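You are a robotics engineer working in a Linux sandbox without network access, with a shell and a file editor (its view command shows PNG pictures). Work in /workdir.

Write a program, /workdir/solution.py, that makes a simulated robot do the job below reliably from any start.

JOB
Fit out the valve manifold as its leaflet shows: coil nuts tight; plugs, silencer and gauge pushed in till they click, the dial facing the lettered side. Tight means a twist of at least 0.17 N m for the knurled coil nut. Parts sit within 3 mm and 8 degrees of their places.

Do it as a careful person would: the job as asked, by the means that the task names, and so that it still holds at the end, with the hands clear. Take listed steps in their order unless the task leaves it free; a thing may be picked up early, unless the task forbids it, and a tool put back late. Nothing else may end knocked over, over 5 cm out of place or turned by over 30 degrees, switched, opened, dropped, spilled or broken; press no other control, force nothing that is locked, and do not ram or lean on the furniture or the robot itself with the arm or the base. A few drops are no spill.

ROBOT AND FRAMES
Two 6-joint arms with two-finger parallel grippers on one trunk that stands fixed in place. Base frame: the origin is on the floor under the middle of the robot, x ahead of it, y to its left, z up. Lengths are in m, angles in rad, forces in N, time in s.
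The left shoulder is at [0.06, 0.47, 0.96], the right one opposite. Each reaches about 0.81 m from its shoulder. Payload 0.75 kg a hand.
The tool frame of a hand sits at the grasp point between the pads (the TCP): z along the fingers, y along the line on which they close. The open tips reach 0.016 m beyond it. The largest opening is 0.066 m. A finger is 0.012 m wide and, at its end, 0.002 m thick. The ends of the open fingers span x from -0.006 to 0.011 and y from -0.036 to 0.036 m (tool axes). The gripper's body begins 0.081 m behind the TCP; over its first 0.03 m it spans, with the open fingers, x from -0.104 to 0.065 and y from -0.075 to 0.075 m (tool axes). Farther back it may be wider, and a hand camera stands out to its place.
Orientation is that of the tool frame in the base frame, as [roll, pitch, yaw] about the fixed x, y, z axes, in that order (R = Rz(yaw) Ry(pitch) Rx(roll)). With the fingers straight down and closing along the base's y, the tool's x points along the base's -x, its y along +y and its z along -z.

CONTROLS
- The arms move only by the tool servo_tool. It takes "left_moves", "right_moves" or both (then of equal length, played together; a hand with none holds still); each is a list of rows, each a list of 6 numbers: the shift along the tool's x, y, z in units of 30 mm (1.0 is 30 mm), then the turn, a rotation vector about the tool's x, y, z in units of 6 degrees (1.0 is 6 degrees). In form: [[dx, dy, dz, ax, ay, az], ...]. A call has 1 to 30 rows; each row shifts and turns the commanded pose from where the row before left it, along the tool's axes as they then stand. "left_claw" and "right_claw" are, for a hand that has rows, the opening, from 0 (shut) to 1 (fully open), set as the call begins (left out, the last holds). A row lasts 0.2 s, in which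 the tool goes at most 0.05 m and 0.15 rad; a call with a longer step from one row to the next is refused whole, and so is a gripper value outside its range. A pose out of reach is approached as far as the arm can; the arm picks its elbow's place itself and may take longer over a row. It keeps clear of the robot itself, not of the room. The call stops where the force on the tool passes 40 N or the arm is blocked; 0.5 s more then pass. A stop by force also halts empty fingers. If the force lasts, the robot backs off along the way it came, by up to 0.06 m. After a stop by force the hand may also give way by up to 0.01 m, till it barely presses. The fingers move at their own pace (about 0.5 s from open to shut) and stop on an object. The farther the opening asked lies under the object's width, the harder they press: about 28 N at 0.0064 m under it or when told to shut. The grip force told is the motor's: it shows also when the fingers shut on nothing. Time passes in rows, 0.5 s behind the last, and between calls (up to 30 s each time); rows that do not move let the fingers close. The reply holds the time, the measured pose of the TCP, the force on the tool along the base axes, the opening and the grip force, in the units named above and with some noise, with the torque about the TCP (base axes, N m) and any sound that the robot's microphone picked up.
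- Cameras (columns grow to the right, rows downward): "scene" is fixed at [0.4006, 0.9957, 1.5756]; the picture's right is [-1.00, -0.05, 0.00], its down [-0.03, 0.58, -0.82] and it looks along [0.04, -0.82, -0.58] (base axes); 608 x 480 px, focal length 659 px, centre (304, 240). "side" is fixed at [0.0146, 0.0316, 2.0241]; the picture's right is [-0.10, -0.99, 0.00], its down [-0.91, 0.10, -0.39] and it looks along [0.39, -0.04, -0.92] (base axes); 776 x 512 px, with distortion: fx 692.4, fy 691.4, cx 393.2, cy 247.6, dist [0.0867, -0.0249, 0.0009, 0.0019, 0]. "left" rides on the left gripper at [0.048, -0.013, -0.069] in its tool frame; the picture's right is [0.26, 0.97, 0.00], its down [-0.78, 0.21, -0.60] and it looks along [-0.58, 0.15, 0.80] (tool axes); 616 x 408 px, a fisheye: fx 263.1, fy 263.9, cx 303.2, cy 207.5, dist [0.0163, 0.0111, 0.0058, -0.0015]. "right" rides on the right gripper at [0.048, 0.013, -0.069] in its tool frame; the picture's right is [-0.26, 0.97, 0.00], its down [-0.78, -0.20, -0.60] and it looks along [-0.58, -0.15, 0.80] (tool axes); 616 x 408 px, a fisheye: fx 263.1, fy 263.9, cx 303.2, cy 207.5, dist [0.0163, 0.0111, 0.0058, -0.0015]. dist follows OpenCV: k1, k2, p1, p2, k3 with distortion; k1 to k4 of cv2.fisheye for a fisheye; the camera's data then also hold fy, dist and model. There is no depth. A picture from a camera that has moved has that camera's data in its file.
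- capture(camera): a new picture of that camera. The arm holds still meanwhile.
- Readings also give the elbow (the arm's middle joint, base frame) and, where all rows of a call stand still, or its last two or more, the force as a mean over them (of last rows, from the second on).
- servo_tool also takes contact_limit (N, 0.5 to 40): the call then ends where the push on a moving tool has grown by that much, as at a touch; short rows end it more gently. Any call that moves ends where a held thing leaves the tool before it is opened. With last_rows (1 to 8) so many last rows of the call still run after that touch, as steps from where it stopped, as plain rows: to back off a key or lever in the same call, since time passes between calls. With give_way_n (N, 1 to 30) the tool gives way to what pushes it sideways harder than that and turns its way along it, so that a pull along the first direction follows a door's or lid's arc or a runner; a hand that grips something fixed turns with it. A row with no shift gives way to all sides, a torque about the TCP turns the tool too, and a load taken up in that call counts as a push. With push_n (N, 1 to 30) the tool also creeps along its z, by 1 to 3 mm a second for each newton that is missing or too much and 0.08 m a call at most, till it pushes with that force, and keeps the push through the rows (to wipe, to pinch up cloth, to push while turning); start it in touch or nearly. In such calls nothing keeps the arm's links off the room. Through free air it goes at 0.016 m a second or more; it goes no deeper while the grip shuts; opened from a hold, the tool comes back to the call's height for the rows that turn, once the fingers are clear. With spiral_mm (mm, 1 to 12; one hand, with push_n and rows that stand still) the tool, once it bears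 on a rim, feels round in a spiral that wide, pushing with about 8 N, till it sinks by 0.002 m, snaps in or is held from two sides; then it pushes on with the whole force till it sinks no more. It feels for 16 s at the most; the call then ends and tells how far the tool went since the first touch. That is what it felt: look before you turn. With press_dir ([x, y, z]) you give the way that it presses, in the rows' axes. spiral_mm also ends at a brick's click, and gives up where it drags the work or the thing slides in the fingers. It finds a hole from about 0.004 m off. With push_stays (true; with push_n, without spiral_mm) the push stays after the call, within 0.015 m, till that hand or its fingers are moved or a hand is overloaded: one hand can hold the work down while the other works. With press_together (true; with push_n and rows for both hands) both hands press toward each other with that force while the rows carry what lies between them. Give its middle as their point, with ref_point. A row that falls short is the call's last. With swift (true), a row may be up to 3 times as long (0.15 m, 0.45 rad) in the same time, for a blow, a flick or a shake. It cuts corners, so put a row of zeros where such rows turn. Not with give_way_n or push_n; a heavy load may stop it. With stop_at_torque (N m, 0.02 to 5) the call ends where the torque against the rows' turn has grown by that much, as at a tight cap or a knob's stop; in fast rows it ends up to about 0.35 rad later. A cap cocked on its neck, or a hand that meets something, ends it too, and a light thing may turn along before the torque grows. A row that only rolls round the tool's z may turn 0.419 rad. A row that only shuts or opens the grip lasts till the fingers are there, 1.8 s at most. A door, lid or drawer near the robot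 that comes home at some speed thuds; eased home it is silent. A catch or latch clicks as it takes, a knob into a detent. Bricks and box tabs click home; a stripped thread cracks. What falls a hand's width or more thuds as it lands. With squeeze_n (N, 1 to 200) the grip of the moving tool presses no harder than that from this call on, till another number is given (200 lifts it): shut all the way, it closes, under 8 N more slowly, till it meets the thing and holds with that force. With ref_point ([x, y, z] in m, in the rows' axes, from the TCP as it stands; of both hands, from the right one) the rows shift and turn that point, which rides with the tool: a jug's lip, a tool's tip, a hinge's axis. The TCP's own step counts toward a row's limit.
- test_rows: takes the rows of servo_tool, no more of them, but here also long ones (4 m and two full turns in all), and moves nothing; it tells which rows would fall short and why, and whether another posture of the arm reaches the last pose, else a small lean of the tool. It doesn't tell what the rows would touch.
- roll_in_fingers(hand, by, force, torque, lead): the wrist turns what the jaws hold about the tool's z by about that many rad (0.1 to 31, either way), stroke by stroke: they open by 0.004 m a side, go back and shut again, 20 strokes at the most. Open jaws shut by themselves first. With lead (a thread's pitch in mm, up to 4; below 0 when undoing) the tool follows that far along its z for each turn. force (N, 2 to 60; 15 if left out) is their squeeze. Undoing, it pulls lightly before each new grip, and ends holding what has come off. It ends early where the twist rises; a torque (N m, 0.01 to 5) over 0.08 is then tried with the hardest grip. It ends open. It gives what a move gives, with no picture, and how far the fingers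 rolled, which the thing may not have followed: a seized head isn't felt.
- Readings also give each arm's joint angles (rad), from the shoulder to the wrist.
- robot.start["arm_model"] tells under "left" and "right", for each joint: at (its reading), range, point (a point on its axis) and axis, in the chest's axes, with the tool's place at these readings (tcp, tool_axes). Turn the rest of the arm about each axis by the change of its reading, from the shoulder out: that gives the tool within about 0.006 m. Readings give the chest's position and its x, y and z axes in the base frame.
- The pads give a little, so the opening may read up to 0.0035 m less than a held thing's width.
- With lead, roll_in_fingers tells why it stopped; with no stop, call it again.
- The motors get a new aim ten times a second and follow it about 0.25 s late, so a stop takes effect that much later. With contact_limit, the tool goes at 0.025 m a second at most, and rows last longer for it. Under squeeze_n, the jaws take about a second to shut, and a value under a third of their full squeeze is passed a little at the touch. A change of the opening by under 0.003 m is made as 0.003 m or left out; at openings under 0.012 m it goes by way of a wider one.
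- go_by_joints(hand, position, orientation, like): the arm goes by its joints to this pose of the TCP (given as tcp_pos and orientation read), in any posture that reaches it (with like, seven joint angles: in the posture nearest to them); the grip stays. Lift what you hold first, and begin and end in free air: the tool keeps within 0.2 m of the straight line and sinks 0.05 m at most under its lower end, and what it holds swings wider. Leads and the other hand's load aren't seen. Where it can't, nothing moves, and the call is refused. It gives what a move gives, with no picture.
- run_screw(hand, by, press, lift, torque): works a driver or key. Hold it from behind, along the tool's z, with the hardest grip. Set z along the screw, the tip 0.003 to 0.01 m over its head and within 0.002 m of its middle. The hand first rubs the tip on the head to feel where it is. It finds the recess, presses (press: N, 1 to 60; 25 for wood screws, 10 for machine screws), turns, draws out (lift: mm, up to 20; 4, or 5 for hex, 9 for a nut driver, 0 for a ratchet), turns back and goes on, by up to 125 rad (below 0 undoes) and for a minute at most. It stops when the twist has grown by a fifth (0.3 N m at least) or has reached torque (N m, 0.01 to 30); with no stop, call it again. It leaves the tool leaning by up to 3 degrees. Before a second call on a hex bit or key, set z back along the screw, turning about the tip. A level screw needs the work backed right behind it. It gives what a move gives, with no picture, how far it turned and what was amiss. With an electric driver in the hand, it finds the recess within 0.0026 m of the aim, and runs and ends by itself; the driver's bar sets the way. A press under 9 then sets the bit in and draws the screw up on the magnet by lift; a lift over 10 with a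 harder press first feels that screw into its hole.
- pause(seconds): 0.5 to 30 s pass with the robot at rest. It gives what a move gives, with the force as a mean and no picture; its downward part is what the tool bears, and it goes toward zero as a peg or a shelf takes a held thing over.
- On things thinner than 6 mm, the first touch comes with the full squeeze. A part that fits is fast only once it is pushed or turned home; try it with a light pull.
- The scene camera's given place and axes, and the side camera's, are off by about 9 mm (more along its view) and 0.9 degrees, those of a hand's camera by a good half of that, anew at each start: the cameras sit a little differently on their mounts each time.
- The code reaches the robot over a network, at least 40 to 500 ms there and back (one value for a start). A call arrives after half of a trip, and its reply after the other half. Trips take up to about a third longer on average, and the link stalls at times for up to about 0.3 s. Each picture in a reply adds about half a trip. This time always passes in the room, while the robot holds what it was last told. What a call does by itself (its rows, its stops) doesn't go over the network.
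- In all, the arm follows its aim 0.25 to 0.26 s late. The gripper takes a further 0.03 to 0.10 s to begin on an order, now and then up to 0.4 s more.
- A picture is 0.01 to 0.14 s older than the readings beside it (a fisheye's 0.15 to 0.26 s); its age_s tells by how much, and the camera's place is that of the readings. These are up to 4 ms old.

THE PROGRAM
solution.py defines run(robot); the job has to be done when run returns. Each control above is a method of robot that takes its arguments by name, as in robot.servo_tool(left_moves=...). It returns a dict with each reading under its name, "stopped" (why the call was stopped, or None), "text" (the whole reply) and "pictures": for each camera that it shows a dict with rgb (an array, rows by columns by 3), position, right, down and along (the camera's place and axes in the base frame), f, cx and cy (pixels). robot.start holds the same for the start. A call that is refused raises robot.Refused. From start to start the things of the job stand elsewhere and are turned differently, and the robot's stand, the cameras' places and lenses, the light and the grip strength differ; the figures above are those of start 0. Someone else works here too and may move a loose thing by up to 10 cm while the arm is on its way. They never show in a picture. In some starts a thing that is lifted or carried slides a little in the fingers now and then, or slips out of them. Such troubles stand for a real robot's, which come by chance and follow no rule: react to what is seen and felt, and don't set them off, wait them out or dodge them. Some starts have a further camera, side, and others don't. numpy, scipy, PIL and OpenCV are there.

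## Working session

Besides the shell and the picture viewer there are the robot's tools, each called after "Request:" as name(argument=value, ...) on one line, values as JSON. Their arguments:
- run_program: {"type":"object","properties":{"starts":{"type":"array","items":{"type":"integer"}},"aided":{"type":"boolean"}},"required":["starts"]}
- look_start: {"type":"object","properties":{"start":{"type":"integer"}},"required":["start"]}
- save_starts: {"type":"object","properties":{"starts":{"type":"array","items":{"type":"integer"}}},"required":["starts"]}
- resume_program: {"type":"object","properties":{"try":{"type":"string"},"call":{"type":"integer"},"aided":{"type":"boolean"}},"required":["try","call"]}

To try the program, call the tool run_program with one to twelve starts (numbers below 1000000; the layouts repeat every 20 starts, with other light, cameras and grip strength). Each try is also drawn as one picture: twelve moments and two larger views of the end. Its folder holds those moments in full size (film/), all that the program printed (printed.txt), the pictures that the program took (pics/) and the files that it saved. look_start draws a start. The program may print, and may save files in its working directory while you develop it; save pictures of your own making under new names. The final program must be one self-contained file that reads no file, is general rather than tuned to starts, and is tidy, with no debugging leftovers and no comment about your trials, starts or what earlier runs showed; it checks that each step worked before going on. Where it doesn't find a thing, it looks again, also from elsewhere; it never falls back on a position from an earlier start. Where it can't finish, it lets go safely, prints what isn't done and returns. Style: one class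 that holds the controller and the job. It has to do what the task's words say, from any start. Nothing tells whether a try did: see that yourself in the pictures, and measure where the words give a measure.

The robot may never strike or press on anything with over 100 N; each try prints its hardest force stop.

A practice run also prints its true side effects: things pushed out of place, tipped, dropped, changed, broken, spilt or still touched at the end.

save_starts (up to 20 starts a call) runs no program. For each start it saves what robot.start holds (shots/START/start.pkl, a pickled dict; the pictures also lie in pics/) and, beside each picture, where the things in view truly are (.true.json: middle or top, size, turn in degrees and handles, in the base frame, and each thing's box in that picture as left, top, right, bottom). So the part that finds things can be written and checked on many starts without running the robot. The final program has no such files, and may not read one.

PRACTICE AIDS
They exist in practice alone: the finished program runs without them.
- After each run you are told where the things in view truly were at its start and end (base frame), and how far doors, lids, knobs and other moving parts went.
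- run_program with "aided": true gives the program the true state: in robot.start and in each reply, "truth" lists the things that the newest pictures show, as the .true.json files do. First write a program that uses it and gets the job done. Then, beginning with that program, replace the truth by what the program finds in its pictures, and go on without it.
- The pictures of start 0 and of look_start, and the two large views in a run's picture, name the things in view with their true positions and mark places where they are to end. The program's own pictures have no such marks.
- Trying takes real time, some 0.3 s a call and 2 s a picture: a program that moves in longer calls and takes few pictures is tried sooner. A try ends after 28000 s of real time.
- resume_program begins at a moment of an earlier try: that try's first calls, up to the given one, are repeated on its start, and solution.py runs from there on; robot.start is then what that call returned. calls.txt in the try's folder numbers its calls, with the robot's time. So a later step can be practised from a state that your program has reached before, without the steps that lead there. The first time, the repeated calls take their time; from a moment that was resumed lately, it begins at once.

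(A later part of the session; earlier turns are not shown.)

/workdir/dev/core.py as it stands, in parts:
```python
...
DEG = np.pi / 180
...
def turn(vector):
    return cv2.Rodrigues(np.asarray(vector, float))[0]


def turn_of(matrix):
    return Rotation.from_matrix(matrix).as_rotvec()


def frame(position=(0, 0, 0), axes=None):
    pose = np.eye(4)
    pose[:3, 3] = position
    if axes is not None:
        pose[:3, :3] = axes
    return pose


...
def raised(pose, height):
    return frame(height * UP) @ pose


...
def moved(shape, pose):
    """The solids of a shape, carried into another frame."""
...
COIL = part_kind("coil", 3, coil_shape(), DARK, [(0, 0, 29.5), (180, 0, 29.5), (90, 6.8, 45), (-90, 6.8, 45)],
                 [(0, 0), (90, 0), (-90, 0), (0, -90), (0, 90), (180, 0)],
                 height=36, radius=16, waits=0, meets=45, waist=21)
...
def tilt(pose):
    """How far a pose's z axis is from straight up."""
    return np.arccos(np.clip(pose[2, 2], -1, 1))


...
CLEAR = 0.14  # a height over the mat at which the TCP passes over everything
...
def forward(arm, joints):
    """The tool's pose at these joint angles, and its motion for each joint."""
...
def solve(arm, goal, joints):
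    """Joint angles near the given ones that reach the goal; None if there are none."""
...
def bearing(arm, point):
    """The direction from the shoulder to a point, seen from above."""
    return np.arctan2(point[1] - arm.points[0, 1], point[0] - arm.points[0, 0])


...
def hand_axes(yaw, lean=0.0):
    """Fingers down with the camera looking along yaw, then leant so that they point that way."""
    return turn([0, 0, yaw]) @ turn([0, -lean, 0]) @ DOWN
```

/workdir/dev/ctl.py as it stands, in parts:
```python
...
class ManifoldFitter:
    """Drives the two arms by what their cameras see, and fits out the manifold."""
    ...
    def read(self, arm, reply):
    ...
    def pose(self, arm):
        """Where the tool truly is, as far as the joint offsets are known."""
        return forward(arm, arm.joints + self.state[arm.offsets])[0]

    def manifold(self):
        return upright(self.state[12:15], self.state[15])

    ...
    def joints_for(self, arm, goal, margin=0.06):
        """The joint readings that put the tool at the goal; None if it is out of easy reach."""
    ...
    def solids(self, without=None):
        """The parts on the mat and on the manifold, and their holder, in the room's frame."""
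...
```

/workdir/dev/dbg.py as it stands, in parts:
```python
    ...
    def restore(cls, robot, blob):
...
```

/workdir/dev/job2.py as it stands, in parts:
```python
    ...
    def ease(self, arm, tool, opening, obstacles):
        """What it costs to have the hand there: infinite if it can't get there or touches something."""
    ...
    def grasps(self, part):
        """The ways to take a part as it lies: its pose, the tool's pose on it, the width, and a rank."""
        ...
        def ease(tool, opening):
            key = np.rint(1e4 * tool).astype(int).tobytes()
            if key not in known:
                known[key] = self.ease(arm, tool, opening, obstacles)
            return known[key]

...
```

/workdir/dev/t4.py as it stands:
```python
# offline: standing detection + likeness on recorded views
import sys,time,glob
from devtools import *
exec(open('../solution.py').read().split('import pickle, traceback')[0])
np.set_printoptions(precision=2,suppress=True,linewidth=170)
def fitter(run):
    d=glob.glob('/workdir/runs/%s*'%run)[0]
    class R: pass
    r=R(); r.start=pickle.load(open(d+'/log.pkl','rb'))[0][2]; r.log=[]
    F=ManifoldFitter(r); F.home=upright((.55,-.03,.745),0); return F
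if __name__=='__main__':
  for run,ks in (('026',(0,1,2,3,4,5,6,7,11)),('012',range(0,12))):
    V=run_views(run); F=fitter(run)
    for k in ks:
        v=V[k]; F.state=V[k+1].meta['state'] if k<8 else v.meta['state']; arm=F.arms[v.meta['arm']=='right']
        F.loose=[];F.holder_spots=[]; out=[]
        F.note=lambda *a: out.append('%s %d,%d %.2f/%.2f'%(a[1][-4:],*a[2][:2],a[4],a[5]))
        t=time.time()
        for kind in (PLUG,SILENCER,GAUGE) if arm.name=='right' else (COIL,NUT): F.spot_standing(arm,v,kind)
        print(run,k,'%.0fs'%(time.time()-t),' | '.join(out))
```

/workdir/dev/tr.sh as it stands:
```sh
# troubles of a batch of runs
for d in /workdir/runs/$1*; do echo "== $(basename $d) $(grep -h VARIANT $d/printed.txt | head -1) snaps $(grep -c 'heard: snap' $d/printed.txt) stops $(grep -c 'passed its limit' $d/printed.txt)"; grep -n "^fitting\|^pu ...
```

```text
------------------------------------------------------------------------------------------------------------------------------------------------------------------------------------------------------------------------------------------------------------------------------------------------------------------------------------------------------------------------------------------------------------------------------------------------------------------------------------------------------------------------------------------------------------------------------------------------------------------------------------------------------------------------------------------------------------------------------------------------------------------------------------------------------------------------------------------------------------------------------------------------------------------------------------------------------------------------------------------------------------------------------------------------------------------------------------------------------------------------------------------------------------------------------------------------------------------------------------------------------------------------------------------------------------------------------------------------------------------------------------------------------------------------------------------------------------------------------------------------------------------------------------------------------------------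---------------------------------------------------------------------------------------------------------------------------------------------------------------------------------------------------------------------------------------------------------------------------------------------------------------------------------------------------------------------------------------------------------------------------------------------------------------------------------------------------------------------------------------------------------------------------------------------------------------------------------------------------------------------------------------------------------------------------------------------------------------------------------------------------------------------------------------------------------------------------------------------------------------------------------------------------------------------------------------------------------------------------------

start 51: the program ran to its end; ended at 987 s after 486 calls; force stops 7, the hardest at 46 N; side effects: none; picture: runs/034_start51/film.png
truly, at the start (base frame, m): solenoid coil middle [0.572, 0.267, 0.766], turned -20.0 degrees; solenoid coil middle [0.577, 0.193, 0.766], turned -98.0 degrees; solenoid coil middle [0.571, 0.121, 0.766], turned -170.0 degrees; knurled coil nut middle [0.49, 0.26, 0.755], turned -90.0 degrees; knurled coil nut middle [0.49, 0.194, 0.755], turned -90.0 degrees; knurled coil nut middle [0.49, 0.128, 0.755], turned -90.0 degrees; pressure gauge middle [0.59, -0.21, 0.787], turned -90.0 degrees; blanking plug middle [0.52, -0.21, 0.772], turned -90.0 degrees; blanking plug middle [0.52, -0.29, 0.772], turned -90.0 degrees; bronze silencer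 middle [0.59, -0.29, 0.78], turned -90.0 degrees; valve kit board middle [0.52, -0.03, 0.754], turned -90.0 degrees; valve manifold middle [0.55, -0.03, 0.79], turned -90.0 degrees
truly, at the end (base frame, m): solenoid coil middle [0.56, 0.015, 0.806], turned -97.0 degrees; solenoid coil middle [0.554, -0.04, 0.806], turned -96.0 degrees; solenoid coil middle [0.548, -0.096, 0.806], turned -96.0 degrees; knurled coil nut middle [0.553, 0.016, 0.832], turned -124.0 degrees; knurled coil nut middle [0.547, -0.039, 0.832], turned -21.0 degrees; knurled coil nut middle [0.54, -0.095, 0.832], turned 24.0 degrees; pressure gauge middle [0.502, 0.032, 0.82], turned -96.0 degrees; blanking plug middle [0.497, -0.016, 0.805], turned -66.0 degrees; blanking plug middle [0.492, -0.057, 0.805], turned -81.0 degrees; bronze silencer middle [0.488, -0.099, 0.813], turned -80.0 degrees; sliding jaw middle [0.61, 0.478, 0.751], turned 92.0 degrees; fixed jaw middle [0.61, 0.542, 0.751], turned 92.0 degrees; clamping knob middle [0.697, 0.458, 0.758], turned -90.0 degrees; aluminium billet middle [0.701, 0.54, 0.757], turned 2.0 degrees
-------------------------------------------------------------------------------------------------------------------------------------------------------------------------------------------------------------------------------------------------------------------------------------------------------------------------------------------------------------------------------------------------------------------------------------------------------------------------------------------------------------------------------------------------------------------------------------------------------------------------------------------------------------------------------------------------------------------------------------------------------------------------------------------------------------------------------------------------------------------------------------------------------------------------------------------------------------------------------------------------------------------------------------------------------------------------------------------------------------------------------------------------------------------------------------------------------------------------------------------------------------------------------------------------------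--------------------------------------------------------------------------------------------------------------------------------------------------------------------------------------------------------------------------------------------------------------------------------------------------------------------------------------------------------------------------------------------------------------------------------------------------------------------------------------------------------------------------------------------------------------------------------------------------------------------------------------------------------------------------------------------------------------------------------------------------------------------------------------------------------------------------------------------------------------------------------------------------------------------------------------------------------------------------------------------------------------------------------------------------------------------------------------------------------------------------------------------------------------------------------------------------------------------------------------------------------------------------------------------

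start 52: the program ran to its end; ended at 956 s after 453 calls; force stops 4, the hardest at 40 N; side effects: none; picture: runs/034_start52/film.png
truly, at the start (base frame, m): solenoid coil middle [0.572, 0.267, 0.766], turned -20.0 degrees; solenoid coil middle [0.577, 0.193, 0.766], turned -98.0 degrees; solenoid coil middle [0.571, 0.121, 0.766], turned -170.0 degrees; knurled coil nut middle [0.49, 0.26, 0.755], turned -90.0 degrees; knurled coil nut middle [0.49, 0.194, 0.755], turned -90.0 degrees; knurled coil nut middle [0.49, 0.128, 0.755], turned -90.0 degrees; pressure gauge middle [0.59, -0.21, 0.787], turned -90.0 degrees; blanking plug middle [0.52, -0.21, 0.772], turned -90.0 degrees; blanking plug middle [0.52, -0.29, 0.772], turned -90.0 degrees; bronze silencer middle [0.59, -0.29, 0.78], turned -90.0 degrees; valve kit board middle [0.52, -0.03, 0.754], turned -90.0 degrees; valve manifold middle [0.55, -0.03, 0.79], turned -90.0 degrees
truly, at the end (base frame, m): solenoid coil middle [0.586, 0.017, 0.806], turned -101.0 degrees; solenoid coil middle [0.576, -0.038, 0.806], turned -100.0 degrees; solenoid coil middle [0.566, -0.093, 0.806], turned -100.0 degrees; knurled coil nut middle [0.58, 0.019, 0.832], turned -131.0 degrees; knurled coil nut middle [0.569, -0.036, 0.832], turned -20.0 degrees; knurled coil nut middle [0.559, -0.091, 0.832], turned 18.0 degrees; pressure gauge middle [0.53, 0.038, 0.82], turned -101.0 degrees; blanking plug middle [0.521, -0.009, 0.805], turned -88.0 degrees; blanking plug middle [0.514, -0.05, 0.805], turned -70.0 degrees; bronze silencer middle [0.506, -0.092, 0.813], turned -84.0 degrees; sliding jaw middle [0.61, 0.478, 0.751], turned 92.0 degrees; fixed jaw middle [0.61, 0.542, 0.751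], turned 92.0 degrees; clamping knob middle [0.697, 0.458, 0.758], turned -90.0 degrees; aluminium billet middle [0.701, 0.54, 0.757], turned 2.0 degrees
-------------------------------------------------------------------------------------------------------------------------------------------------------------------------------------------------------------------------------------------------------------------------------------------------------------------------------------------------------------------------------------------------------------------------------------------------------------------------------------------------------------------------------------------------------------------------------------------------------------------------------------------------------------------------------------------------------------------------------------------------------------------------------------------------------------------------------------------------------------------------------------------------------------------------------------------------------------------------------------------------------------------------------------------------------------------------------------------------------------------------------------------------------------------------------------------------------------------------------------------------------------------------------------------------------------------------------------------------------------------------------------------------------------------------------------------------------------------------------------------------------------------------------------------------------------------------------------------------------------------------------------------------------------------------------------------------------------------------------------------------------------------------------------------------------------------------------------------------------------------------------------------------------------------------------------------------------------------------------------------------------------------------------------------------------------------------------------------------------------------------------------------------------------------------------------------------------------------------------------------------------------------------------------------------------------------------------------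--------------------------------------------------------------------------------------------------------------------------------------------------------------------------------------------------------------------------------------------------------------

start 53: the program ran to its end; ended at 862 s after 449 calls; force stops 5, the hardest at 51 N; side effects: none; picture: runs/034_start53/film.png
truly, at the start (base frame, m): solenoid coil middle [0.572, 0.267, 0.766], turned -20.0 degrees; solenoid coil middle [0.577, 0.193, 0.766], turned -98.0 degrees; solenoid coil middle [0.571, 0.121, 0.766], turned -170.0 degrees; knurled coil nut middle [0.49, 0.26, 0.755], turned -90.0 degrees; knurled coil nut middle [0.49, 0.194, 0.755], turned -90.0 degrees; knurled coil nut middle [0.49, 0.128, 0.755], turned -90.0 degrees; pressure gauge middle [0.59, -0.21, 0.787], turned -90.0 degrees; blanking plug middle [0.52, -0.21, 0.772], turned -90.0 degrees; blanking plug middle [0.52, -0.29, 0.772], turned -90.0 degrees; bronze silencer middle [0.59, -0.29, 0.78], turned -90.0 degrees; valve manifold middle [0.55, -0.03, 0.79], turned -90.0 degrees; valve kit board middle [0.52, -0.03, 0.754], turned -90.0 degrees
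truly, at the end (base frame, m): solenoid coil middle [0.56, 0.012, 0.806], turned -96.0 degrees; solenoid coil middle [0.554, -0.044, 0.806], turned -97.0 degrees; solenoid coil middle [0.547, -0.099, 0.806], turned -96.0 degrees; knurled coil nut middle [0.554, 0.013, 0.832], turned -121.0 degrees; knurled coil nut middle [0.547, -0.043, 0.832], turned -1.0 degrees; knurled coil nut middle [0.54, -0.098, 0.832], turned 17.0 degrees; pressure gauge middle [0.503, 0.029, 0.82], turned -97.0 degrees; blanking plug middle [0.497, -0.019, 0.805], turned -68.0 degrees; blanking plug middle [0.492, -0.06, 0.805], turned -82.0 degrees; bronze silencer middle [0.487, -0.102, 0.813], turned -80.0 degrees; sliding jaw middle [0.61, 0.478, 0.751], turned 92.0 degrees; fixed jaw middle [0.61, 0.542, 0.751], turned 92.0 degrees; clamping knob middle [0.697, 0.458, 0.758], turned -90.0 degrees; aluminium billet middle [0.701, 0.54, 0.757], turned 2.0 degrees
----------------------------------------------------------------------------------------------------------------------------------------------------------------------------------------------------------------------------------------------------------------------------------------------------------------------------------------------------------------------------------------------------------------------------------------------------------------------------------------------------------------------------------------------------------------------------------------------------------------------------------------------------------------------------------------------------------------------------------------------------------------------------------------------------------------------------------------------------------------------------------------------------------------------------------------------------------------------------------------------------------------------------------------------------------------------------------------------------------------------------------------------------------------------------------------------------------------------------------------------------------------------------------------------------------------------------------------------------------------------------------------------------------------------------------------------------------------------------------------------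-----------------------------------------------------------------------------------------------------------------------------------------------------------------------------------------------------------------------------------------------------------------------------------------------------------------------------------------------------------------------------------------------------------------------------------------------------------------------------------------------------------------------------------------------------------------------------------------------------------------------------------------------------------------------------------------------------------------------------------------------------------------------------------------------------------------------------------------------------------------------------------------------------------------------------------------------------------------------------------------------------------------------------------------------------------------------------------------------------

start 54: the program ran to its end; ended at 1074 s after 471 calls; force stops 5, the hardest at 40 N; side effects: none; picture: runs/034_start54/film.png
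truly, at the start (base frame, m): solenoid coil middle [0.572, 0.267, 0.766], turned -20.0 degrees; solenoid coil middle [0.577, 0.193, 0.766], turned -98.0 degrees; solenoid coil middle [0.571, 0.121, 0.766], turned -170.0 degrees; knurled coil nut middle [0.49, 0.26, 0.755], turned -90.0 degrees; knurled coil nut middle [0.49, 0.194, 0.755], turned -90.0 degrees; knurled coil nut middle [0.49, 0.128, 0.755], turned -90.0 degrees; pressure gauge middle [0.59, -0.21, 0.787], turned -90.0 degrees; blanking plug middle [0.52, -0.21, 0.772], turned -90.0 degrees; blanking plug middle [0.52, -0.29, 0.772], turned -90.0 degrees; bronze silencer middle [0.59, -0.29, 0.78], turned -90.0 degrees; valve kit board middle [0.52, -0.03, 0.754], turned -90.0 degrees; valve manifold middle [0.55, -0.03, 0.79], turned -90.0 degrees
truly, at the end (base frame, m): solenoid coil middle [0.564, 0.01, 0.806], turned -100.0 degrees; solenoid coil middle [0.553, -0.045, 0.806], turned -100.0 degrees; solenoid coil middle [0.543, -0.1, 0.806], turned -100.0 degrees; knurled coil nut middle [0.557, 0.011, 0.832], turned -110.0 degrees; knurled coil nut middle [0.546, -0.044, 0.832], turned -17.0 degrees; knurled coil nut middle [0.536, -0.099, 0.832], turned 17.0 degrees; pressure gauge middle [0.507, 0.03, 0.82], turned -101.0 degrees; blanking plug middle [0.499, -0.017, 0.805], turned -86.0 degrees; blanking plug middle [0.491, -0.058, 0.805], turned -70.0 degrees; bronze silencer middle [0.483, -0.099, 0.813], turned -85.0 degrees; sliding jaw middle [0.61, 0.478, 0.751], turned 92.0 degrees; fixed jaw middle [0.61, 0.542, 0.751], turned 92.0 degrees; clamping knob middle [0.697, 0.458, 0.758], turned -90.0 degrees; aluminium billet middle [0.701, 0.54, 0.757], turned 2.0 degrees
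------------------------------------------------------------------------------------------------------------------------------------------------------------------------------------------------------------------------------------------------------------------------------------------------------------------------------------------------------------------------------------------------------------------------------------------------------------------------------------------------------------------------------------------------------------------------------------------------------------------------------------------------------------------------------------------------------------------------------------------------------------------------------------------------------------------------------------------------------------------------------------------------------------------------------------------------------------------------------------------------------------------------------------------------------------------------------------------------------------------------------------------------------------------------------------------------------------------------------------------------------------------------------------------------------------------------------------------------------------------------------------------------------------------------------------------------------------------------------------------------------------------------------------------------------------------------------------------------------------------------------------------------------------------------------------------------------------------------------------------------------------------------------------------------------------------------------------------------------------------------------------------------------------------------------------------------------------------------------------------------------------------------------------------------------------------------------------------------------------------------------------------------------------------------------------------------------------------------------------------------------------------------------------------------------------------------------------------------------------------------------------------------------------------------------------------------------------------------------------------------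---------------------------------------------------------------------------------------------------
```

```bash
cd /workdir/dev; sh tr.sh 034
```

```text
== 034_start41 VARIANT 15 10 10 snaps 4 stops 14
748:putting the manifold back: the left arm was stopped: stopped in row 1 (right hand): the held thing left th
885:putting the manifold back: the manifold doesn't slide to its place
916:putting the manifold back: the left arm was stopped: stopped in row 2 (right hand): the held thing left th
917:Given up: putting the manifold back doesn't succeed
== 034_start42 VARIANT 15 7 10 snaps 0 stops 26
156:fitting the coil 1: the coil isn't where it was
198:fitting the coil 2: the coil lies where the hand can't take it
205:fitting the coil 2: the coil lies where the hand can't take it
212:fitting the coil 2: the coil lies where the hand can't take it
219:fitting the coil 2: the coil lies where the hand can't take it
226:fitting the coil 2: the coil lies where the hand can't take it
233:fitting the coil 2: the coil lies where the hand can't take it
240:fitting the coil 2: the coil lies where the hand can't take it
247:fitting the coil 2: the coil lies where the hand can't take it
254:fitting the coil 2: the coil lies where the hand can't take it
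261:fitting the coil 2: the coil lies where the hand can't take it
268:fitting the coil 2: the coil lies where the hand can't take it
275:fitting the coil 2: the coil lies where the hand can't take it
276:Given up: fitting the coil 2 doesn't succeed
== 034_start43 VARIANT 11 3.5 12 snaps 4 stops 10
418:fitting the coil nut 3: the coil nut isn't where it was
857:putting the manifold back: the manifold doesn't slide to its place
== 034_start44 VARIANT 11 3.5 12 snaps 4 stops 10
426:fitting the coil nut 3: the coil nut isn't where it was
925:putting the manifold back: the left arm was stopped: stopped in row 1 (right hand): the held thing left th
== 034_start46 VARIANT 15 7 10 snaps 4 stops 8
768:putting the manifold back: the left arm was stopped: stopped in row 2 (right hand): the held thing left th
== 034_start48 VARIANT 15 7 10 snaps 4 stops 8
== 034_start49 VARIANT 11 3.5 12 snaps 4 stops 14
867:putting the manifold back: the manifold doesn't slide to its place
== 034_start50 VARIANT 15 7 10 snaps 4 stops 10
879:putting the manifold back: the manifold doesn't slide to its place
== 034_start51 VARIANT 11 3.5 12 snaps 4 stops 13
885:putting the manifold back: the manifold doesn't slide to its place
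== 034_start52 VARIANT 15 7 10 snaps 4 stops 8
== 034_start53 VARIANT 11 7 10 snaps 4 stops 9
== 034_start54 VARIANT 11 7 10 snaps 4 stops 10
774:putting the manifold back: the left arm was stopped: stopped in row 2 (right hand): the held thing left th
809:putting the manifold back: the left arm was stopped: stopped in row 2 (right hand): the held thing left th
```

```bash
cd /workdir/dev; for s in 53 48; do sed -n '/CHECKPOINT gaugeinportP/,$p' ../runs/034_start$s/printed.txt | grep -v "^absorb\|^---\|claw\|^fit" | sed 's/stopped in.*/STOP/' | cut -c1-110 | head -38; done; sed -n '/CHECKPOINT a /,/CHECKPOINT L/p' ../runs/034_start53/printed.txt | grep "servo 6" | cut -c1-100 | head -22
```

```text
CHECKPOINT gaugeinportP call 386 clock 9520
slide miss [-122.61  -33.65    0.36    0.      0.     10.47]
 #387[763] r servo 20  p [ 357.2 -421.   996.6] F [9 2 0] w 54.6 g 0 Tz -0.01 
 #389[769] l servo 20  p [359.9  40.1 818.6] F [ 3 -3  4] w 23.5 g 0 Tz 0.05 
slide miss [-122.65  -33.73    0.37    0.      0.     10.7 ]
 #392[774] r servo 16  p [ 368.  -166.1  818.5] F [1 2 6] w 23.5 g 0 Tz 0.00 
slide miss [-122.62  -33.74    0.11    0.      0.     10.48]
 #394[777] l servo 6  p [379.3  29.  781. ] F [-8 10  4] w 23.8 g 0 Tz 0.07 
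 #395[778] r servo 5  p [ 375.7 -154.3  786.4] F [-5 -7  4] w 23.5 g 0 Tz -0.05 
VARIANT 11 7 10
 #396[781] l servo 10  p [380.4  28.4 780.5] F [-15   5   3] w 24.9 g 4 Tz -0.16 
 #396[781] r servo 10  p [ 382. -152.  789.] F [-11  -5   0] w 24.4 g 2 Tz 0.14 
   miss [-0. -0.  0.] pull [10.6   2.93  7.  ]
   miss [0. 0. 0.] pull [10.6   2.93  7.  ]
 #397[784] l servo 10  p [399.8  34.6 783.1] F [-22  15   4] w 24.4 g 3 Tz -0.24 
 #397[784] r servo 10  p [ 397.2 -144.2  790.7] F [-26 -15   2] w 24.9 g 4 Tz 0.23 
   miss [-1.78 -1.28 -2.66] pull [10.17  2.67  5.67]
   miss [ 2.19 -2.81 -1.68] pull [11.23  2.07  6.16]
 #398[786] l servo 10  p [410.   35.5 784. ] F [ 4 -6 -1] w 23.5 g 0 Tz 0.00 STOP
 #398[786] r servo 10  p [ 407.  -143.4  788.9] F [ 6  5 -1] w 23.5 g 0 Tz -0.03 STOP
 #399[787] l servo 3  p [408.4  35.3 783.7] F [ 6 -8 -2] w 23.5 g 0 Tz 0.06 
 #399[787] r servo 3  p [ 405.2 -142.8  788.7] F [ 7  4 -3] w 23.5 g 0 Tz -0.03 
 #401[789] l servo 2  p [397.4  43.7 822.5] F [  8 -11  -5] w 35.6 g 0 Tz -0.01 
 #403[792] r servo 2  p [ 393.1 -152.4  830.4] F [ 8  7 -5] w 35.6 g 0 Tz 0.03 
slide miss [-91.71 -28.78  -0.02   0.     0.   -13.81]
slide miss [-92.6  -28.1   -0.1    0.     0.   -16.95]
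 #408[798] l servo 6  p [402.5  34.5 785.1] F [-8 10  3] w 23.5 g 0 Tz 0.07 
 #409[800] r servo 7  p [ 403.4 -146.9  784.5] F [-7 -7  4] w 23.5 g 0 Tz -0.04 
VARIANT 11 7 10
 #410[802] l servo 10  p [411.6  38.  785.6] F [-13   5  -1] w 24.4 g 3 Tz -0.10 
 #410[802] r servo 10  p [ 408.6 -144.1  787.2] F [-17  -9   1] w 24.2 g 2 Tz 0.13 
   miss [ 0. -0.  0.] pull [10.52  3.21  7.  ]
   miss [0. 0. 0.] pull [10.52  3.21  7.  ]
 #411[805] l servo 10  p [436.7  46.2 790.1] F [-19  12   0] w 24.4 g 3 Tz -0.16 
 #411[805] r servo 10  p [ 429.1 -135.2  788.8] F [-24 -14   2] w 25.1 g 4 Tz 0.06 
   miss [-6.91 -2.68 -4.55] pull [8.6  3.06 4.73]
   miss [-1.75 -3.33 -1.6 ] pull [9.65 1.95 6.2 ]
 #412[806] l servo 10  p [436.4  45.7 789.9] F [ 2 -5  2] w 23.8 g 0 Tz 0.00 STOP
CHECKPOINT gaugeinportP call 385 clock 9637
slide miss [-119.26  -29.18   -0.57    0.      0.     14.54]
 #386[865] r servo 20  p [ 358.4 -419.4  992.6] F [11  2  2] w 54.7 g 0 Tz -0.02 
 #388[872] l servo 20  p [361.8  40.2 817.8] F [ 2 -1  3] w 23.7 g 0 Tz 0.06 
slide miss [-119.16  -29.2    -0.68    0.      0.     14.36]
 #391[878] r servo 16  p [ 367.8 -165.1  824.6] F [1 2 5] w 23.7 g 0 Tz 0.05 
slide miss [-119.34  -29.35   -0.73    0.      0.     14.03]
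 #393[881] l servo 5  p [374.8  30.9 781.5] F [-6  9  4] w 23.7 g 0 Tz 0.08 
 #394[883] r servo 6  p [ 376.6 -151.7  780.1] F [-8 -7  3] w 23.7 g 0 Tz 0.03 
VARIANT 15 7 10
 #395[886] l servo 10  p [385.8  33.3 782.7] F [-16   6   2] w 24.8 g 4 Tz -0.08 
 #395[886] r servo 10  p [ 384.7 -148.2  783.7] F [-10  -2  -2] w 24.4 g 3 Tz 0.15 
   miss [-0.  0.  0.] pull [14.56  3.59  7.  ]
   miss [-0.  0.  0.] pull [14.56  3.59  7.  ]
 #396[889] l servo 10  p [415.5  42.5 787.3] F [-17   6   3] w 24.6 g 4 Tz -0.09 
 #396[889] r servo 10  p [ 406.6 -140.5  789.2] F [-21  -9   1] w 24.9 g 4 Tz 0.13 
   miss [-12.44  -4.85  -4.64] pull [11.08  3.21  4.68]
   miss [-5.   -3.4  -5.53] pull [12.58  2.05  4.23]
 #397[891] l servo 10  p [415.4  41.  786.9] F [ 3 -5  1] w 23.8 g 1 Tz 0.02 STOP
 #397[891] r servo 10  p [ 407.4 -140.   788.2] F [1 2 2] w 25.6 g 6 Tz 0.01 STOP
 #398[892] l servo 3  p [415.5  42.  786.5] F [ 2 -4 -2] w 23.7 g 0 Tz 0.00 
 #398[892] r servo 3  p [ 407.2 -140.2  788.1] F [2 2 0] w 25.1 g 4 Tz -0.02 
 #400[895] l servo 2  p [406.3  53.2 828.5] F [  9 -10  -4] w 35.7 g 0 Tz -0.05 
 #402[898] r servo 2  p [ 397.9 -149.8  827.1] F [ 8  7 -6] w 35.6 g 0 Tz 0.02 
 #404[901] l servo 8  p [389.4  45.9 820.5] F [ 2 -1  4] w 23.7 g 0 Tz 0.05 
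slide miss [-87.63 -24.33  -0.69   0.     0.   -57.72]
slide miss [-88.27 -23.97  -0.8    0.     0.   -61.  ]
 #408[907] l servo 6  p [413.7  39.  782.7] F [-8 10  3] w 23.7 g 0 Tz -0.01 
 #409[909] r servo 7  p [ 399.9 -143.1  784.1] F [-6 -7  4] w 24.5 g 0 Tz -0.06 
VARIANT 15 7 10
 #410[912] l servo 10  p [418.3  39.7 783.3] F [-18   4   4] w 25.2 g 5 Tz -0.17 
 #410[912] r servo 10  p [ 406.6 -140.7  787.4] F [-21 -12  -1] w 25.3 g 3 Tz 0.11 
   miss [-0.  0.  0.] pull [14.47  3.94  7.  ]
   miss [-0.  0.  0.] pull [14.47  3.94  7.  ]
 #411[915] l servo 10  p [444.3  48.5 788.1] F [-25  15   4] w 24.8 g 4 Tz -0.24 
 #411[915] r servo 10  p [ 426.2 -133.   792.2] F [-32 -19   8] w 25.1 g 8 Tz 0.04 
   miss [-9.51 -4.5  -4.84] pull [11.95  3.47  4.58]
   miss [-0.93 -3.49 -4.73] pull [13.87  2.66  4.64]
 #27[65] l servo 6  p [519.1  38.4 805.8] F [-15  10   3] w 34.1 g 0 Tz -0.15 
 #31[71] l servo 6  p [519.1  38.1 806.1] F [ 30 -14 -10] w 14.7 g 34 Tz -0.25 
 #31[71] r servo 6  p [518.9 -99.3 809. ] F [18  3 -7] w 18.5 g 34 Tz -0.19 
 #32[73] l servo 6  p [501.3  39.2 806.6] F [ 26 -12  -9] w 14.7 g 33 Tz -0.22 
 #32[73] r servo 6  p [500.9 -98.5 809. ] F [23  8 -6] w 18.5 g 33 Tz 0.36 
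 #33[75] l servo 6  p [484.   39.3 806.7] F [ 24 -10 -10] w 14.7 g 33 Tz -0.20 
 #33[75] r servo 6  p [483.7 -98.6 809.1] F [23  8 -9] w 18.5 g 33 Tz 0.34 
 #34[77] l servo 6  p [464.5  39.2 806.7] F [18 -5 -9] w 14.7 g 32 Tz 0.17 
 #34[77] r servo 6  p [463.8 -99.1 809.3] F [23  8 -9] w 18.5 g 33 Tz 0.34 
 #35[79] l servo 6  p [447.6  39.3 807.1] F [22 -9 -8] w 14.7 g 34 Tz -0.31 
 #35[79] r servo 6  p [447.2 -99.1 809.5] F [22  7 -8] w 18.5 g 33 Tz 0.35 
 #36[80] l servo 6  p [429.6  38.9 807.1] F [ 22 -10  -8] w 14.7 g 33 Tz -0.37 
 #36[80] r servo 6  p [429.3 -99.6 809.5] F [21  7 -8] w 18.5 g 33 Tz 0.32 
 #37[82] l servo 6  p [410.7  39.  807.4] F [20 -6 -8] w 14.7 g 33 Tz -0.37 
 #37[82] r servo 6  p [410.2 -99.6 809.6] F [20  6 -8] w 18.5 g 33 Tz 0.34 
 #38[84] l servo 6  p [393.   38.5 807.6] F [21 -7 -9] w 14.7 g 33 Tz -0.30 
 #38[84] r servo 6  p [ 393.  -100.4  809.6] F [18  5 -8] w 18.5 g 33 Tz 0.20 
 #39[86] l servo 6  p [375.9  38.7 807.5] F [20 -6 -9] w 14.7 g 33 Tz -0.35 
 #39[86] r servo 6  p [ 376.  -100.4  810. ] F [19  3 -7] w 18.5 g 33 Tz 0.25 
 #40[88] l servo 6  p [374.8  38.9 807.5] F [18 -4 -9] w 14.7 g 33 Tz -0.11 
 #40[88] r servo 6  p [374.6 -99.9 810. ] F [18  3 -9] w 18.5 g 32 Tz 0.07 
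 #42[91] l servo 6  p [374.8  39.4 807.3] F [  6 -15 -11] w 14.7 g 33 Tz -0.09 
```

```bash
cd /workdir/runs; grep -c "slipped" 0[12]*/printed.txt 03*/printed.txt | grep -v ":0"; ls; grep -h "held change" 03[34]*/printed.txt | tr -d '[]' | awk '{m=0; for(i=3;i<=5;i++){a=$i<0?-$i:$i; if(a>m)m=a}; r=0; for(i=6;i<=8;i++){a=$i<0?-$i:$i; if(a>r)r=a}; if(m>2||r>4)print}' | head -30; grep -h "held change" 03[34]*/printed.txt | wc -l
```

```text
026_start23/printed.txt:1
028_start27/printed.txt:2
032_start31/printed.txt:4
002_start6
003_start4
004_start6
005_start1
005_start16
006_start2
006_start9
007_start2
008_start2
009_start2
010_start2
011_start2
011_start6
012_start6
013_start6
014_start6
015_start6
016_start6
017_start6
018_start6
019_start6
020_start6
021_start6
022_start6
023_start6
024_start6
025_start6
026_start23
027_start23
028_start27
029_start31
030_start31
031_start31
032_start31
033_start40
033_start45
033_start47
034_start41
034_start42
034_start43
034_start44
034_start46
034_start48
034_start49
034_start50
034_start51
034_start52
034_start53
034_start54
   held change -0.53 -0.23  0.53 -0.23  4.35 -0.02
   held change -0.51  0.09  2.28 -0.01  0.98  0.  
   held change -0.46  0.15  4.69 -0.19  2.12 -0.  
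   held change -0.43 -0.07 -2.23  0.01  3.57 -0.01
   held change  3.28 -0.22 -0.81  0.03  0.8  -0.  
   held change  3.63 -0.05 -0.36 -0.06  0.71 -0.  
   held change -0.28 -0.12 -2.52 -0.05  0.76  0.  
   held change  3.41 -0.17 -0.54  0.06  0.66 -0.  
   held change -0.3   0.07 -2.5   0.02  5.09 -0.01
355
```

```bash
cd /workdir/dev; sed -n '135,205p' ../runs/034_start42/printed.txt | grep -v "^absorb" | cut -c1-130
```

```text
 #52[121] r servo 3  p [374.1  41.7 806.1] F [-3 -2 -2] w 18.4 g 29 Tz -0.27 
 #53[122] l servo 2 claw=0.55 p [374.9 177.8 807.4] F [ 2  0 -2] w 35.6 g 0 Tz -0.22 
 #54[123] l servo 2  p [375.7 201.  840.4] F [ 8 -4 -7] w 35.6 g 0 Tz 0.16 
 #55[125] r servo 2 claw=0.55 p [374.6  41.4 806. ] F [-2 -3  0] w 36.4 g 0 Tz 0.15 
 #56[126] r servo 2  p [376.   19.3 840.6] F [ 8 10 -5] w 36.4 g 0 Tz -0.14 
 #57[127] l servo 2 claw=0.52 p [375.1 202.  840.8] F [ 7 -5 -6] w 35.6 g 0 Tz 0.12 
fit011 manifold sup 0.77  817 [404.43 106.62 745.15] [-0.13  0.26 -0.49]
slide miss [-0.39 -2.89 -0.35  0.    0.   -8.24]
 #59[134] r servo 22  p [ 358.9 -421.3  993.7] F [ 0  0 -6] w 36.4 g 0 Tz 0.01 
CHECKPOINT L call 59 clock 8460
 #60[138] l servo 18 claw=1.00 p [467.6 235.  935.3] F [-8  6  0] w 65.9 g 0 Tz -0.02 
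spot coil [570.5  259.65 743.6 ] 0.24 0.92 0.92 185
spot coil [569.6  193.43 743.71] 0.2 0.98 0.84 169
spot coil [569.57 126.69 742.74] 0.42 0.98 0.89 139
spot coil nut [489.99 260.68 743.85] 0.02 0.83 0.93 134
spot coil nut [489.14 194.29 743.97] 0.04 0.81 0.93 133
spot coil nut [488.56 128.03 743.67] 0.07 0.78 0.95 134
plan True 16.65 [-0.    0.    0.03 -0.    2.79 -0.  ] [0.57 0.13 0.74]
 #62[147] l servo 13 claw=0.66 p [570.  128.6 811.4] F [ 2 -2  4] w 43.6 g 0 Tz -0.13 
fit012 coil sup 0.0 0.0 169 [569.57 126.69 742.74] [  0.41   0.18 -80.14]
fitting the coil 1: the coil isn't where it was
 #64[149] l servo 2 claw=0.90 p [569.3 130.6 807.4] F [ 6 -3  2] w 59.8 g 0 Tz -0.12 
 #65[151] l servo 5  p [569.6 131.5 852.7] F [-1  0 -8] w 59.8 g 0 Tz 0.09 
 #66[154] l servo 11 claw=1.00 p [495.1 178.1 936.1] F [12 -7  0] w 65.9 g 0 Tz 0.00 
 #68[160] l servo 9 claw=1.00 p [573.3  81.3 839.4] F [ 3 -1  4] w 65.9 g 0 Tz 0.03 
fit013 coil sup 0.9 0.97 186 [621.72  57.36 744.93] [  -0.91    0.58 -104.08]
spot coil [621.72  57.36 744.93] 0.94 0.9 0.97 186
plan True 6.35 [0.   0.   0.03 0.   3.14 0.  ] [0.57 0.19 0.74]
 #70[171] l servo 16 claw=0.66 p [568.6 193.6 813.6] F [ 5 -2  4] w 43.6 g 0 Tz 0.00 
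fit014 coil sup 0.93 0.95 175 [567.82 194.68 744.26] [ 0.2   0.07 -8.72]
 #72[174] l servo 9  p [567.9 195.3 779.1] F [ 1 -1  4] w 43.6 g 0 Tz -0.03 
fit015 coil sup 0.91 0.97 170 [567.89 194.3  743.95] [-0.23  0.09 -8.96]
   pick miss [ 0.15  0.87 -2.52 -0.77 -0.06  0.35]
   pick miss [ 0.15  0.87 -2.52 -0.77 -0.06  0.35]
 #74[177] l servo 4 claw=0.00 p [567.5 195.1 778.3] F [14 -6 11] w 29.2 g 29 Tz -0.04 
 #75[179] l servo 5  p [565.8 196.7 818. ] F [-1  0 -8] w 29.2 g 29 Tz 0.03 
 #76[183] l servo 14  p [426.9  50.4 885.6] F [-12  14  -3] w 29.2 g 29 Tz -0.02 
fit016 held coil sup 0.81 0.96 152 [427.79  50.75 850.89] [ 0.3  -0.53 -0.76]
   held change [ 0.23 -0.14 -0.42  0.24 -0.24 -0.23]
fit017 manifold sup 0.86  824 [406.29 107.88 744.44] [-0.09  0.32 -0.57]
   line [-0.22 -0.93 65.98]
 #78[185] l servo 4  p [427.6  51.  874.9] F [ 2 -3  2] w 29.2 g 29 Tz 0.01 
   at [-0.23  0.28 55.71]
fit018 held coil sup 0.8 0.96 152 [428.19  51.35 840.11] [ 0.3   0.08 -0.77]
   held change [ 0.09 -0.02 -0.09 -0.02 -0.05 -0.04]
fit019 manifold sup 0.83  805 [406.38 107.28 744.22] [-0.11  0.39 -0.5 ]
   line [-0.03  0.17 55.43]
 #80[188] l servo 2  p [427.5  50.7 872.6] F [ 8 -7 -3] w 29.2 g 29 Tz -0.04 
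   at [-0.22  0.11 53.11]
 #81[190] l servo 9  p [427.8  50.6 841.4] F [ 3 -2  3] w 29.2 g 29 Tz -0.03 
   at [ 0.1  -0.18 22.  ]
 #82[193] l servo 9  p [427.7  50.7 818.9] F [ 7 -8 15] w 29.2 g 29 Tz 0.04 
   at [ 0.06 -0.23 -0.52]
 #83[194] l servo 2 claw=0.68 p [427.9  51.5 813.9] F [ 2 -3  3] w 45.4 g 0 Tz 0.02 
 #84[196] l servo 5  p [427.2  53.4 849.7] F [-1  0 -6] w 45.4 g 0 Tz 0.00 
fit020 manifold sup 0.7  862 [406.79 106.77 743.79] [-0.1   0.33 -0.5 ]
fit021 seated coil sup 0.73 0.91 154 [428.41  50.49 784.84] [ 0.13 -0.13 -0.41]
SEATED coil 1 [-0.22 -0.05  0.59  0.22 -0.42  0.07]
CHECKPOINT coil1 call 85 clock 8547
fitting the coil 2: the coil lies where the hand can't take it
 #86[205] l servo 2 claw=0.93 p [428.3  52.8 854.6] F [ 0  0 -4] w 61.2 g 0 Tz 0.00 
 #87[207] l servo 5  p [428.3  52.6 900.2] F [ 0  0 -6] w 61.2 g 0 Tz -0.02 
 #88[210] l servo 8 claw=1.00 p [548.8 111.6 939.1] F [-1  0 -5] w 65.9 g 0 Tz 0.01 
 #90[216] l servo 8 claw=1.00 p [570.2  83.  835. ] F [ 3 -2  4] w 65.9 g 0 Tz 0.03 
fit022 coil sup 0.9 0.98 186 [622.97  55.99 780.78] [ 109.64 -141.39   -0.35]
spot coil [622.97  55.99 780.78] 178.9 0.9 0.98 186
fitting the coil 2: the coil lies where the hand can't take it
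```

```bash
cd /workdir/dev; grep -B7 -A3 "slipped" ../runs/026*/printed.txt ../runs/028*/printed.txt -h | grep -v "^absorb" | cut -c1-150; cat > t10.py <<'E'
from t4 import *
import base64
F0=fitter('034_start42')
F=ManifoldFitter.restore(F0.robot, base64.b64encode(open('/workdir/runs/034_start42/ck_coil1.pkl','rb').read()))
arm=F.arms[0]
part=[p for p in F.loose if p.kind is COIL and p.disturbed][0]
print(part.pose)
obst=F.solids(part)+moved(F.body,F.manifold())
for w in F.grasps(part):
    tool=w.pose@w.grasp; q=F.joints_for(arm,tool,0.12); q2=F.joints_for(arm,raised(tool,F.state[14]+CLEAR-tool[2,3]),0.03)
    if q is not None: print(w.rank,round(180-tilt(tool)/DEG),q,q2 is not None,F.ease(arm,tool,w.width+.014,obst))
E
python3 t10.py
```

```text
fit053 coil nut sup 0.98 132 [489.74 192.85 748.48] [  0.02   0.12 -18.35]
 #158[351] l servo 1  p [491.3 192.9 787.2] F [ 2 -2  4] w 38.1 g 0 Tz -0.04 
 #159[353] l servo 5 contact_limit=12.00 p [487.9 192.4 767.9] F [ 2 -2  4] w 38.1 g 0 Tz 0.03 
fit054 coil nut sup 0.93 123 [490.04 192.83 748.47] [  0.13   0.2  -18.41]
   pick miss [ 1.93 -1.07  0.14  0.07  0.25 -0.16]
 #161[355] l servo 4 claw=0.00 p [488.  192.6 767.4] F [ 3 -2  9] w 22.2 g 34 Tz -0.01 
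 #162[357] l servo 5  p [486.9 193.3 806.8] F [0 1 0] w 0.0 g 26 Tz 0.04 stopped in row 5 (left hand): the held thing left the tool; the commanded pos
coil nut 1: the coil nut slipped out of the fingers
 #163[359] l servo 2 claw=0.24 p [486.9 193.4 806.8] F [0 1 1] w 15.9 g 0 Tz 0.00 
 #164[360] l servo 5  p [486.3 192.9 851.8] F [-1  0 -7] w 15.9 g 0 Tz 0.02 
 #165[363] l servo 9 claw=1.00 p [411.6 242.9 939.7] F [11 -6  0] w 66.0 g 0 Tz 0.06 
--
fit012 coil sup 1.0 0.95 168 [572.47 130.59 747.1 ] [  0.14   0.33 -80.03]
 #60[147] l servo 8  p [569.9 135.6 774.5] F [ 4 -2  4] w 43.7 g 0 Tz -0.04 
fit013 coil sup 0.88 0.91 163 [572.24 130.24 747.48] [ -0.03   0.12 -80.22]
   pick miss [ 3.31 -1.43  4.01  0.24  0.71 -0.32]
 #62[150] l servo 4 claw=0.00 p [569.7 135.8 773.6] F [-3  3  6] w 29.4 g 33 Tz -0.04 
 #63[152] l servo 5  p [568.5 136.3 812.6] F [ 0  0 -7] w 31.1 g 0 Tz 0.05 
 #64[158] l servo 23  p [417.1  53.5 879.2] F [-2  3 -1] w 0.0 g 26 Tz -0.09 stopped in row 23 (left hand): the held thing left the tool; the commande
coil 1: the coil slipped out of the fingers
 #65[159] l servo 2 claw=0.24 p [417.1  53.6 879.2] F [ 2 -1  0] w 16.1 g 0 Tz -0.03 
 #66[161] l servo 5  p [418.3  52.8 927.1] F [ 1  0 -5] w 16.1 g 0 Tz -0.05 
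fit014 manifold sup 0.87  774 [405.87 108.95 746.41] [0.25 0.33 0.03]
--
 #202[498] l servo 14 claw=0.58 p [491.9 193.9 799.2] F [ 2 -1  3] w 38.1 g 0 Tz 0.00 
fit059 coil nut sup 0.91 0.99 133 [492.04 195.01 747.6 ] [   0.06    0.02 -136.41]
 #204[502] l servo 8  p [490.2 194.3 769.1] F [ 2 -1  3] w 38.1 g 0 Tz 0.06 
fit060 coil nut sup 0.87 0.99 132 [492.06 195.03 748.06] [  -0.18    0.14 -136.9 ]
   pick miss [-1.88 -0.85 -1.46 -0.42 -0.12 -0.13]
 #206[504] l servo 4 claw=0.00 p [490.1 195.3 767.2] F [-2  2  5] w 22.0 g 33 Tz 0.03 
 #207[507] l servo 5  p [489.4 195.8 808.8] F [ 7 -4  0] w 0.0 g 25 Tz 0.02 stopped in row 5 (left hand): the held thing left the tool; the commanded 
coil nut 2: the coil nut slipped out of the fingers
 #208[508] l servo 2 claw=0.24 p [489.  195.4 808.7] F [ 1 -1  0] w 16.1 g 0 Tz 0.00 
 #209[510] l servo 5  p [489.  195.9 855.4] F [ 0  0 -5] w 16.1 g 0 Tz 0.04 
 #210[515] l servo 19 claw=1.00 p [412.8 243.9 942. ] F [ 8 -7  0] w 66.1 g 0 Tz -0.02 
[[-0.24  0.97  0.02  0.62]
 [-0.97 -0.24  0.    0.06]
 [ 0.01 -0.02  1.    0.74]
 [ 0.    0.    0.    1.  ]]
```

```bash
cd /workdir/dev; cat >> t10.py <<'E'
print(arm.limits, arm.points, arm.tool[:3,3])
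for w in F.grasps(part):
    tool=w.pose@w.grasp
    if tool[0,2]>0.4:
        swing = bearing(arm, tool[:3, 3]) - bearing(arm, arm.tool[:3, 3])
        seed = np.array([arm.zero[0] + arm.axes[0, 2] * swing, 0.6, 1.1, 0, 1.3, 0])
        seed[5] = turn_of(forward(arm, seed)[0][:3, :3].T @ tool[:3, :3])[2]
        print(w.rank,tool[:3,3],tool[:3,2],solve(arm,tool,seed))
for r in (.6,.65,.7,.75,.78):
    out=[]
    for lean in (0,10,20,30,40,50,60,70):
        q=F.joints_for(arm,frame(arm.points[0]*[1,1,0]+turn([0,0,-.6])@[r,0,.775],hand_axes(-.6,lean*DEG)),0.0)
        out.append(None if q is None else (round(q[2],2),round(q[4],2)))
    print(r,[o and tuple(map(float,o)) for o in out])
E
python3 t10.py
```

```text
[[-0.24  0.97  0.02  0.62]
 [-0.97 -0.24  0.    0.06]
 [ 0.01 -0.02  1.    0.74]
 [ 0.    0.    0.    1.  ]]
[[-3.05 -1.82  0.03 -3.05 -1.83 -3.05]
 [ 3.05  1.22  3.11  3.05  2.2   3.05]] [[0.06 0.47 0.91]
 [0.06 0.47 0.96]
 [0.12 0.52 1.26]
 [0.26 0.66 1.21]
 [0.33 0.73 1.19]
 [0.32 0.72 1.08]] [0.32 0.72 0.99]
2 [0.61 0.05 0.78] [ 0.47 -0.12 -0.87] None
2 [0.61 0.05 0.77] [ 0.61 -0.16 -0.78] [ 0.73  1.13  0.79 -0.49  0.66  0.79]
3 [0.61 0.05 0.77] [ 0.61 -0.16 -0.78] [ 0.73  1.13  0.79 -0.5   0.65  3.94]
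3 [0.61 0.05 0.78] [ 0.47 -0.12 -0.87] [ 0.71  1.37  0.23 -0.24  1.08  3.67]
0.6 [(0.47, 1.46), (0.93, 1.05), (1.2, 0.72), (1.4, 0.42), (1.55, 0.12), None, None, None]
0.65 [None, None, (0.76, 0.94), (1.06, 0.59), (1.26, 0.28), None, None, None]
0.7 [None, None, None, None, (0.86, 0.48), (1.06, 0.16), None, None]
0.75 [None, None, None, None, None, None, None, None]
0.78 [None, None, None, None, None, None, None, None]
```

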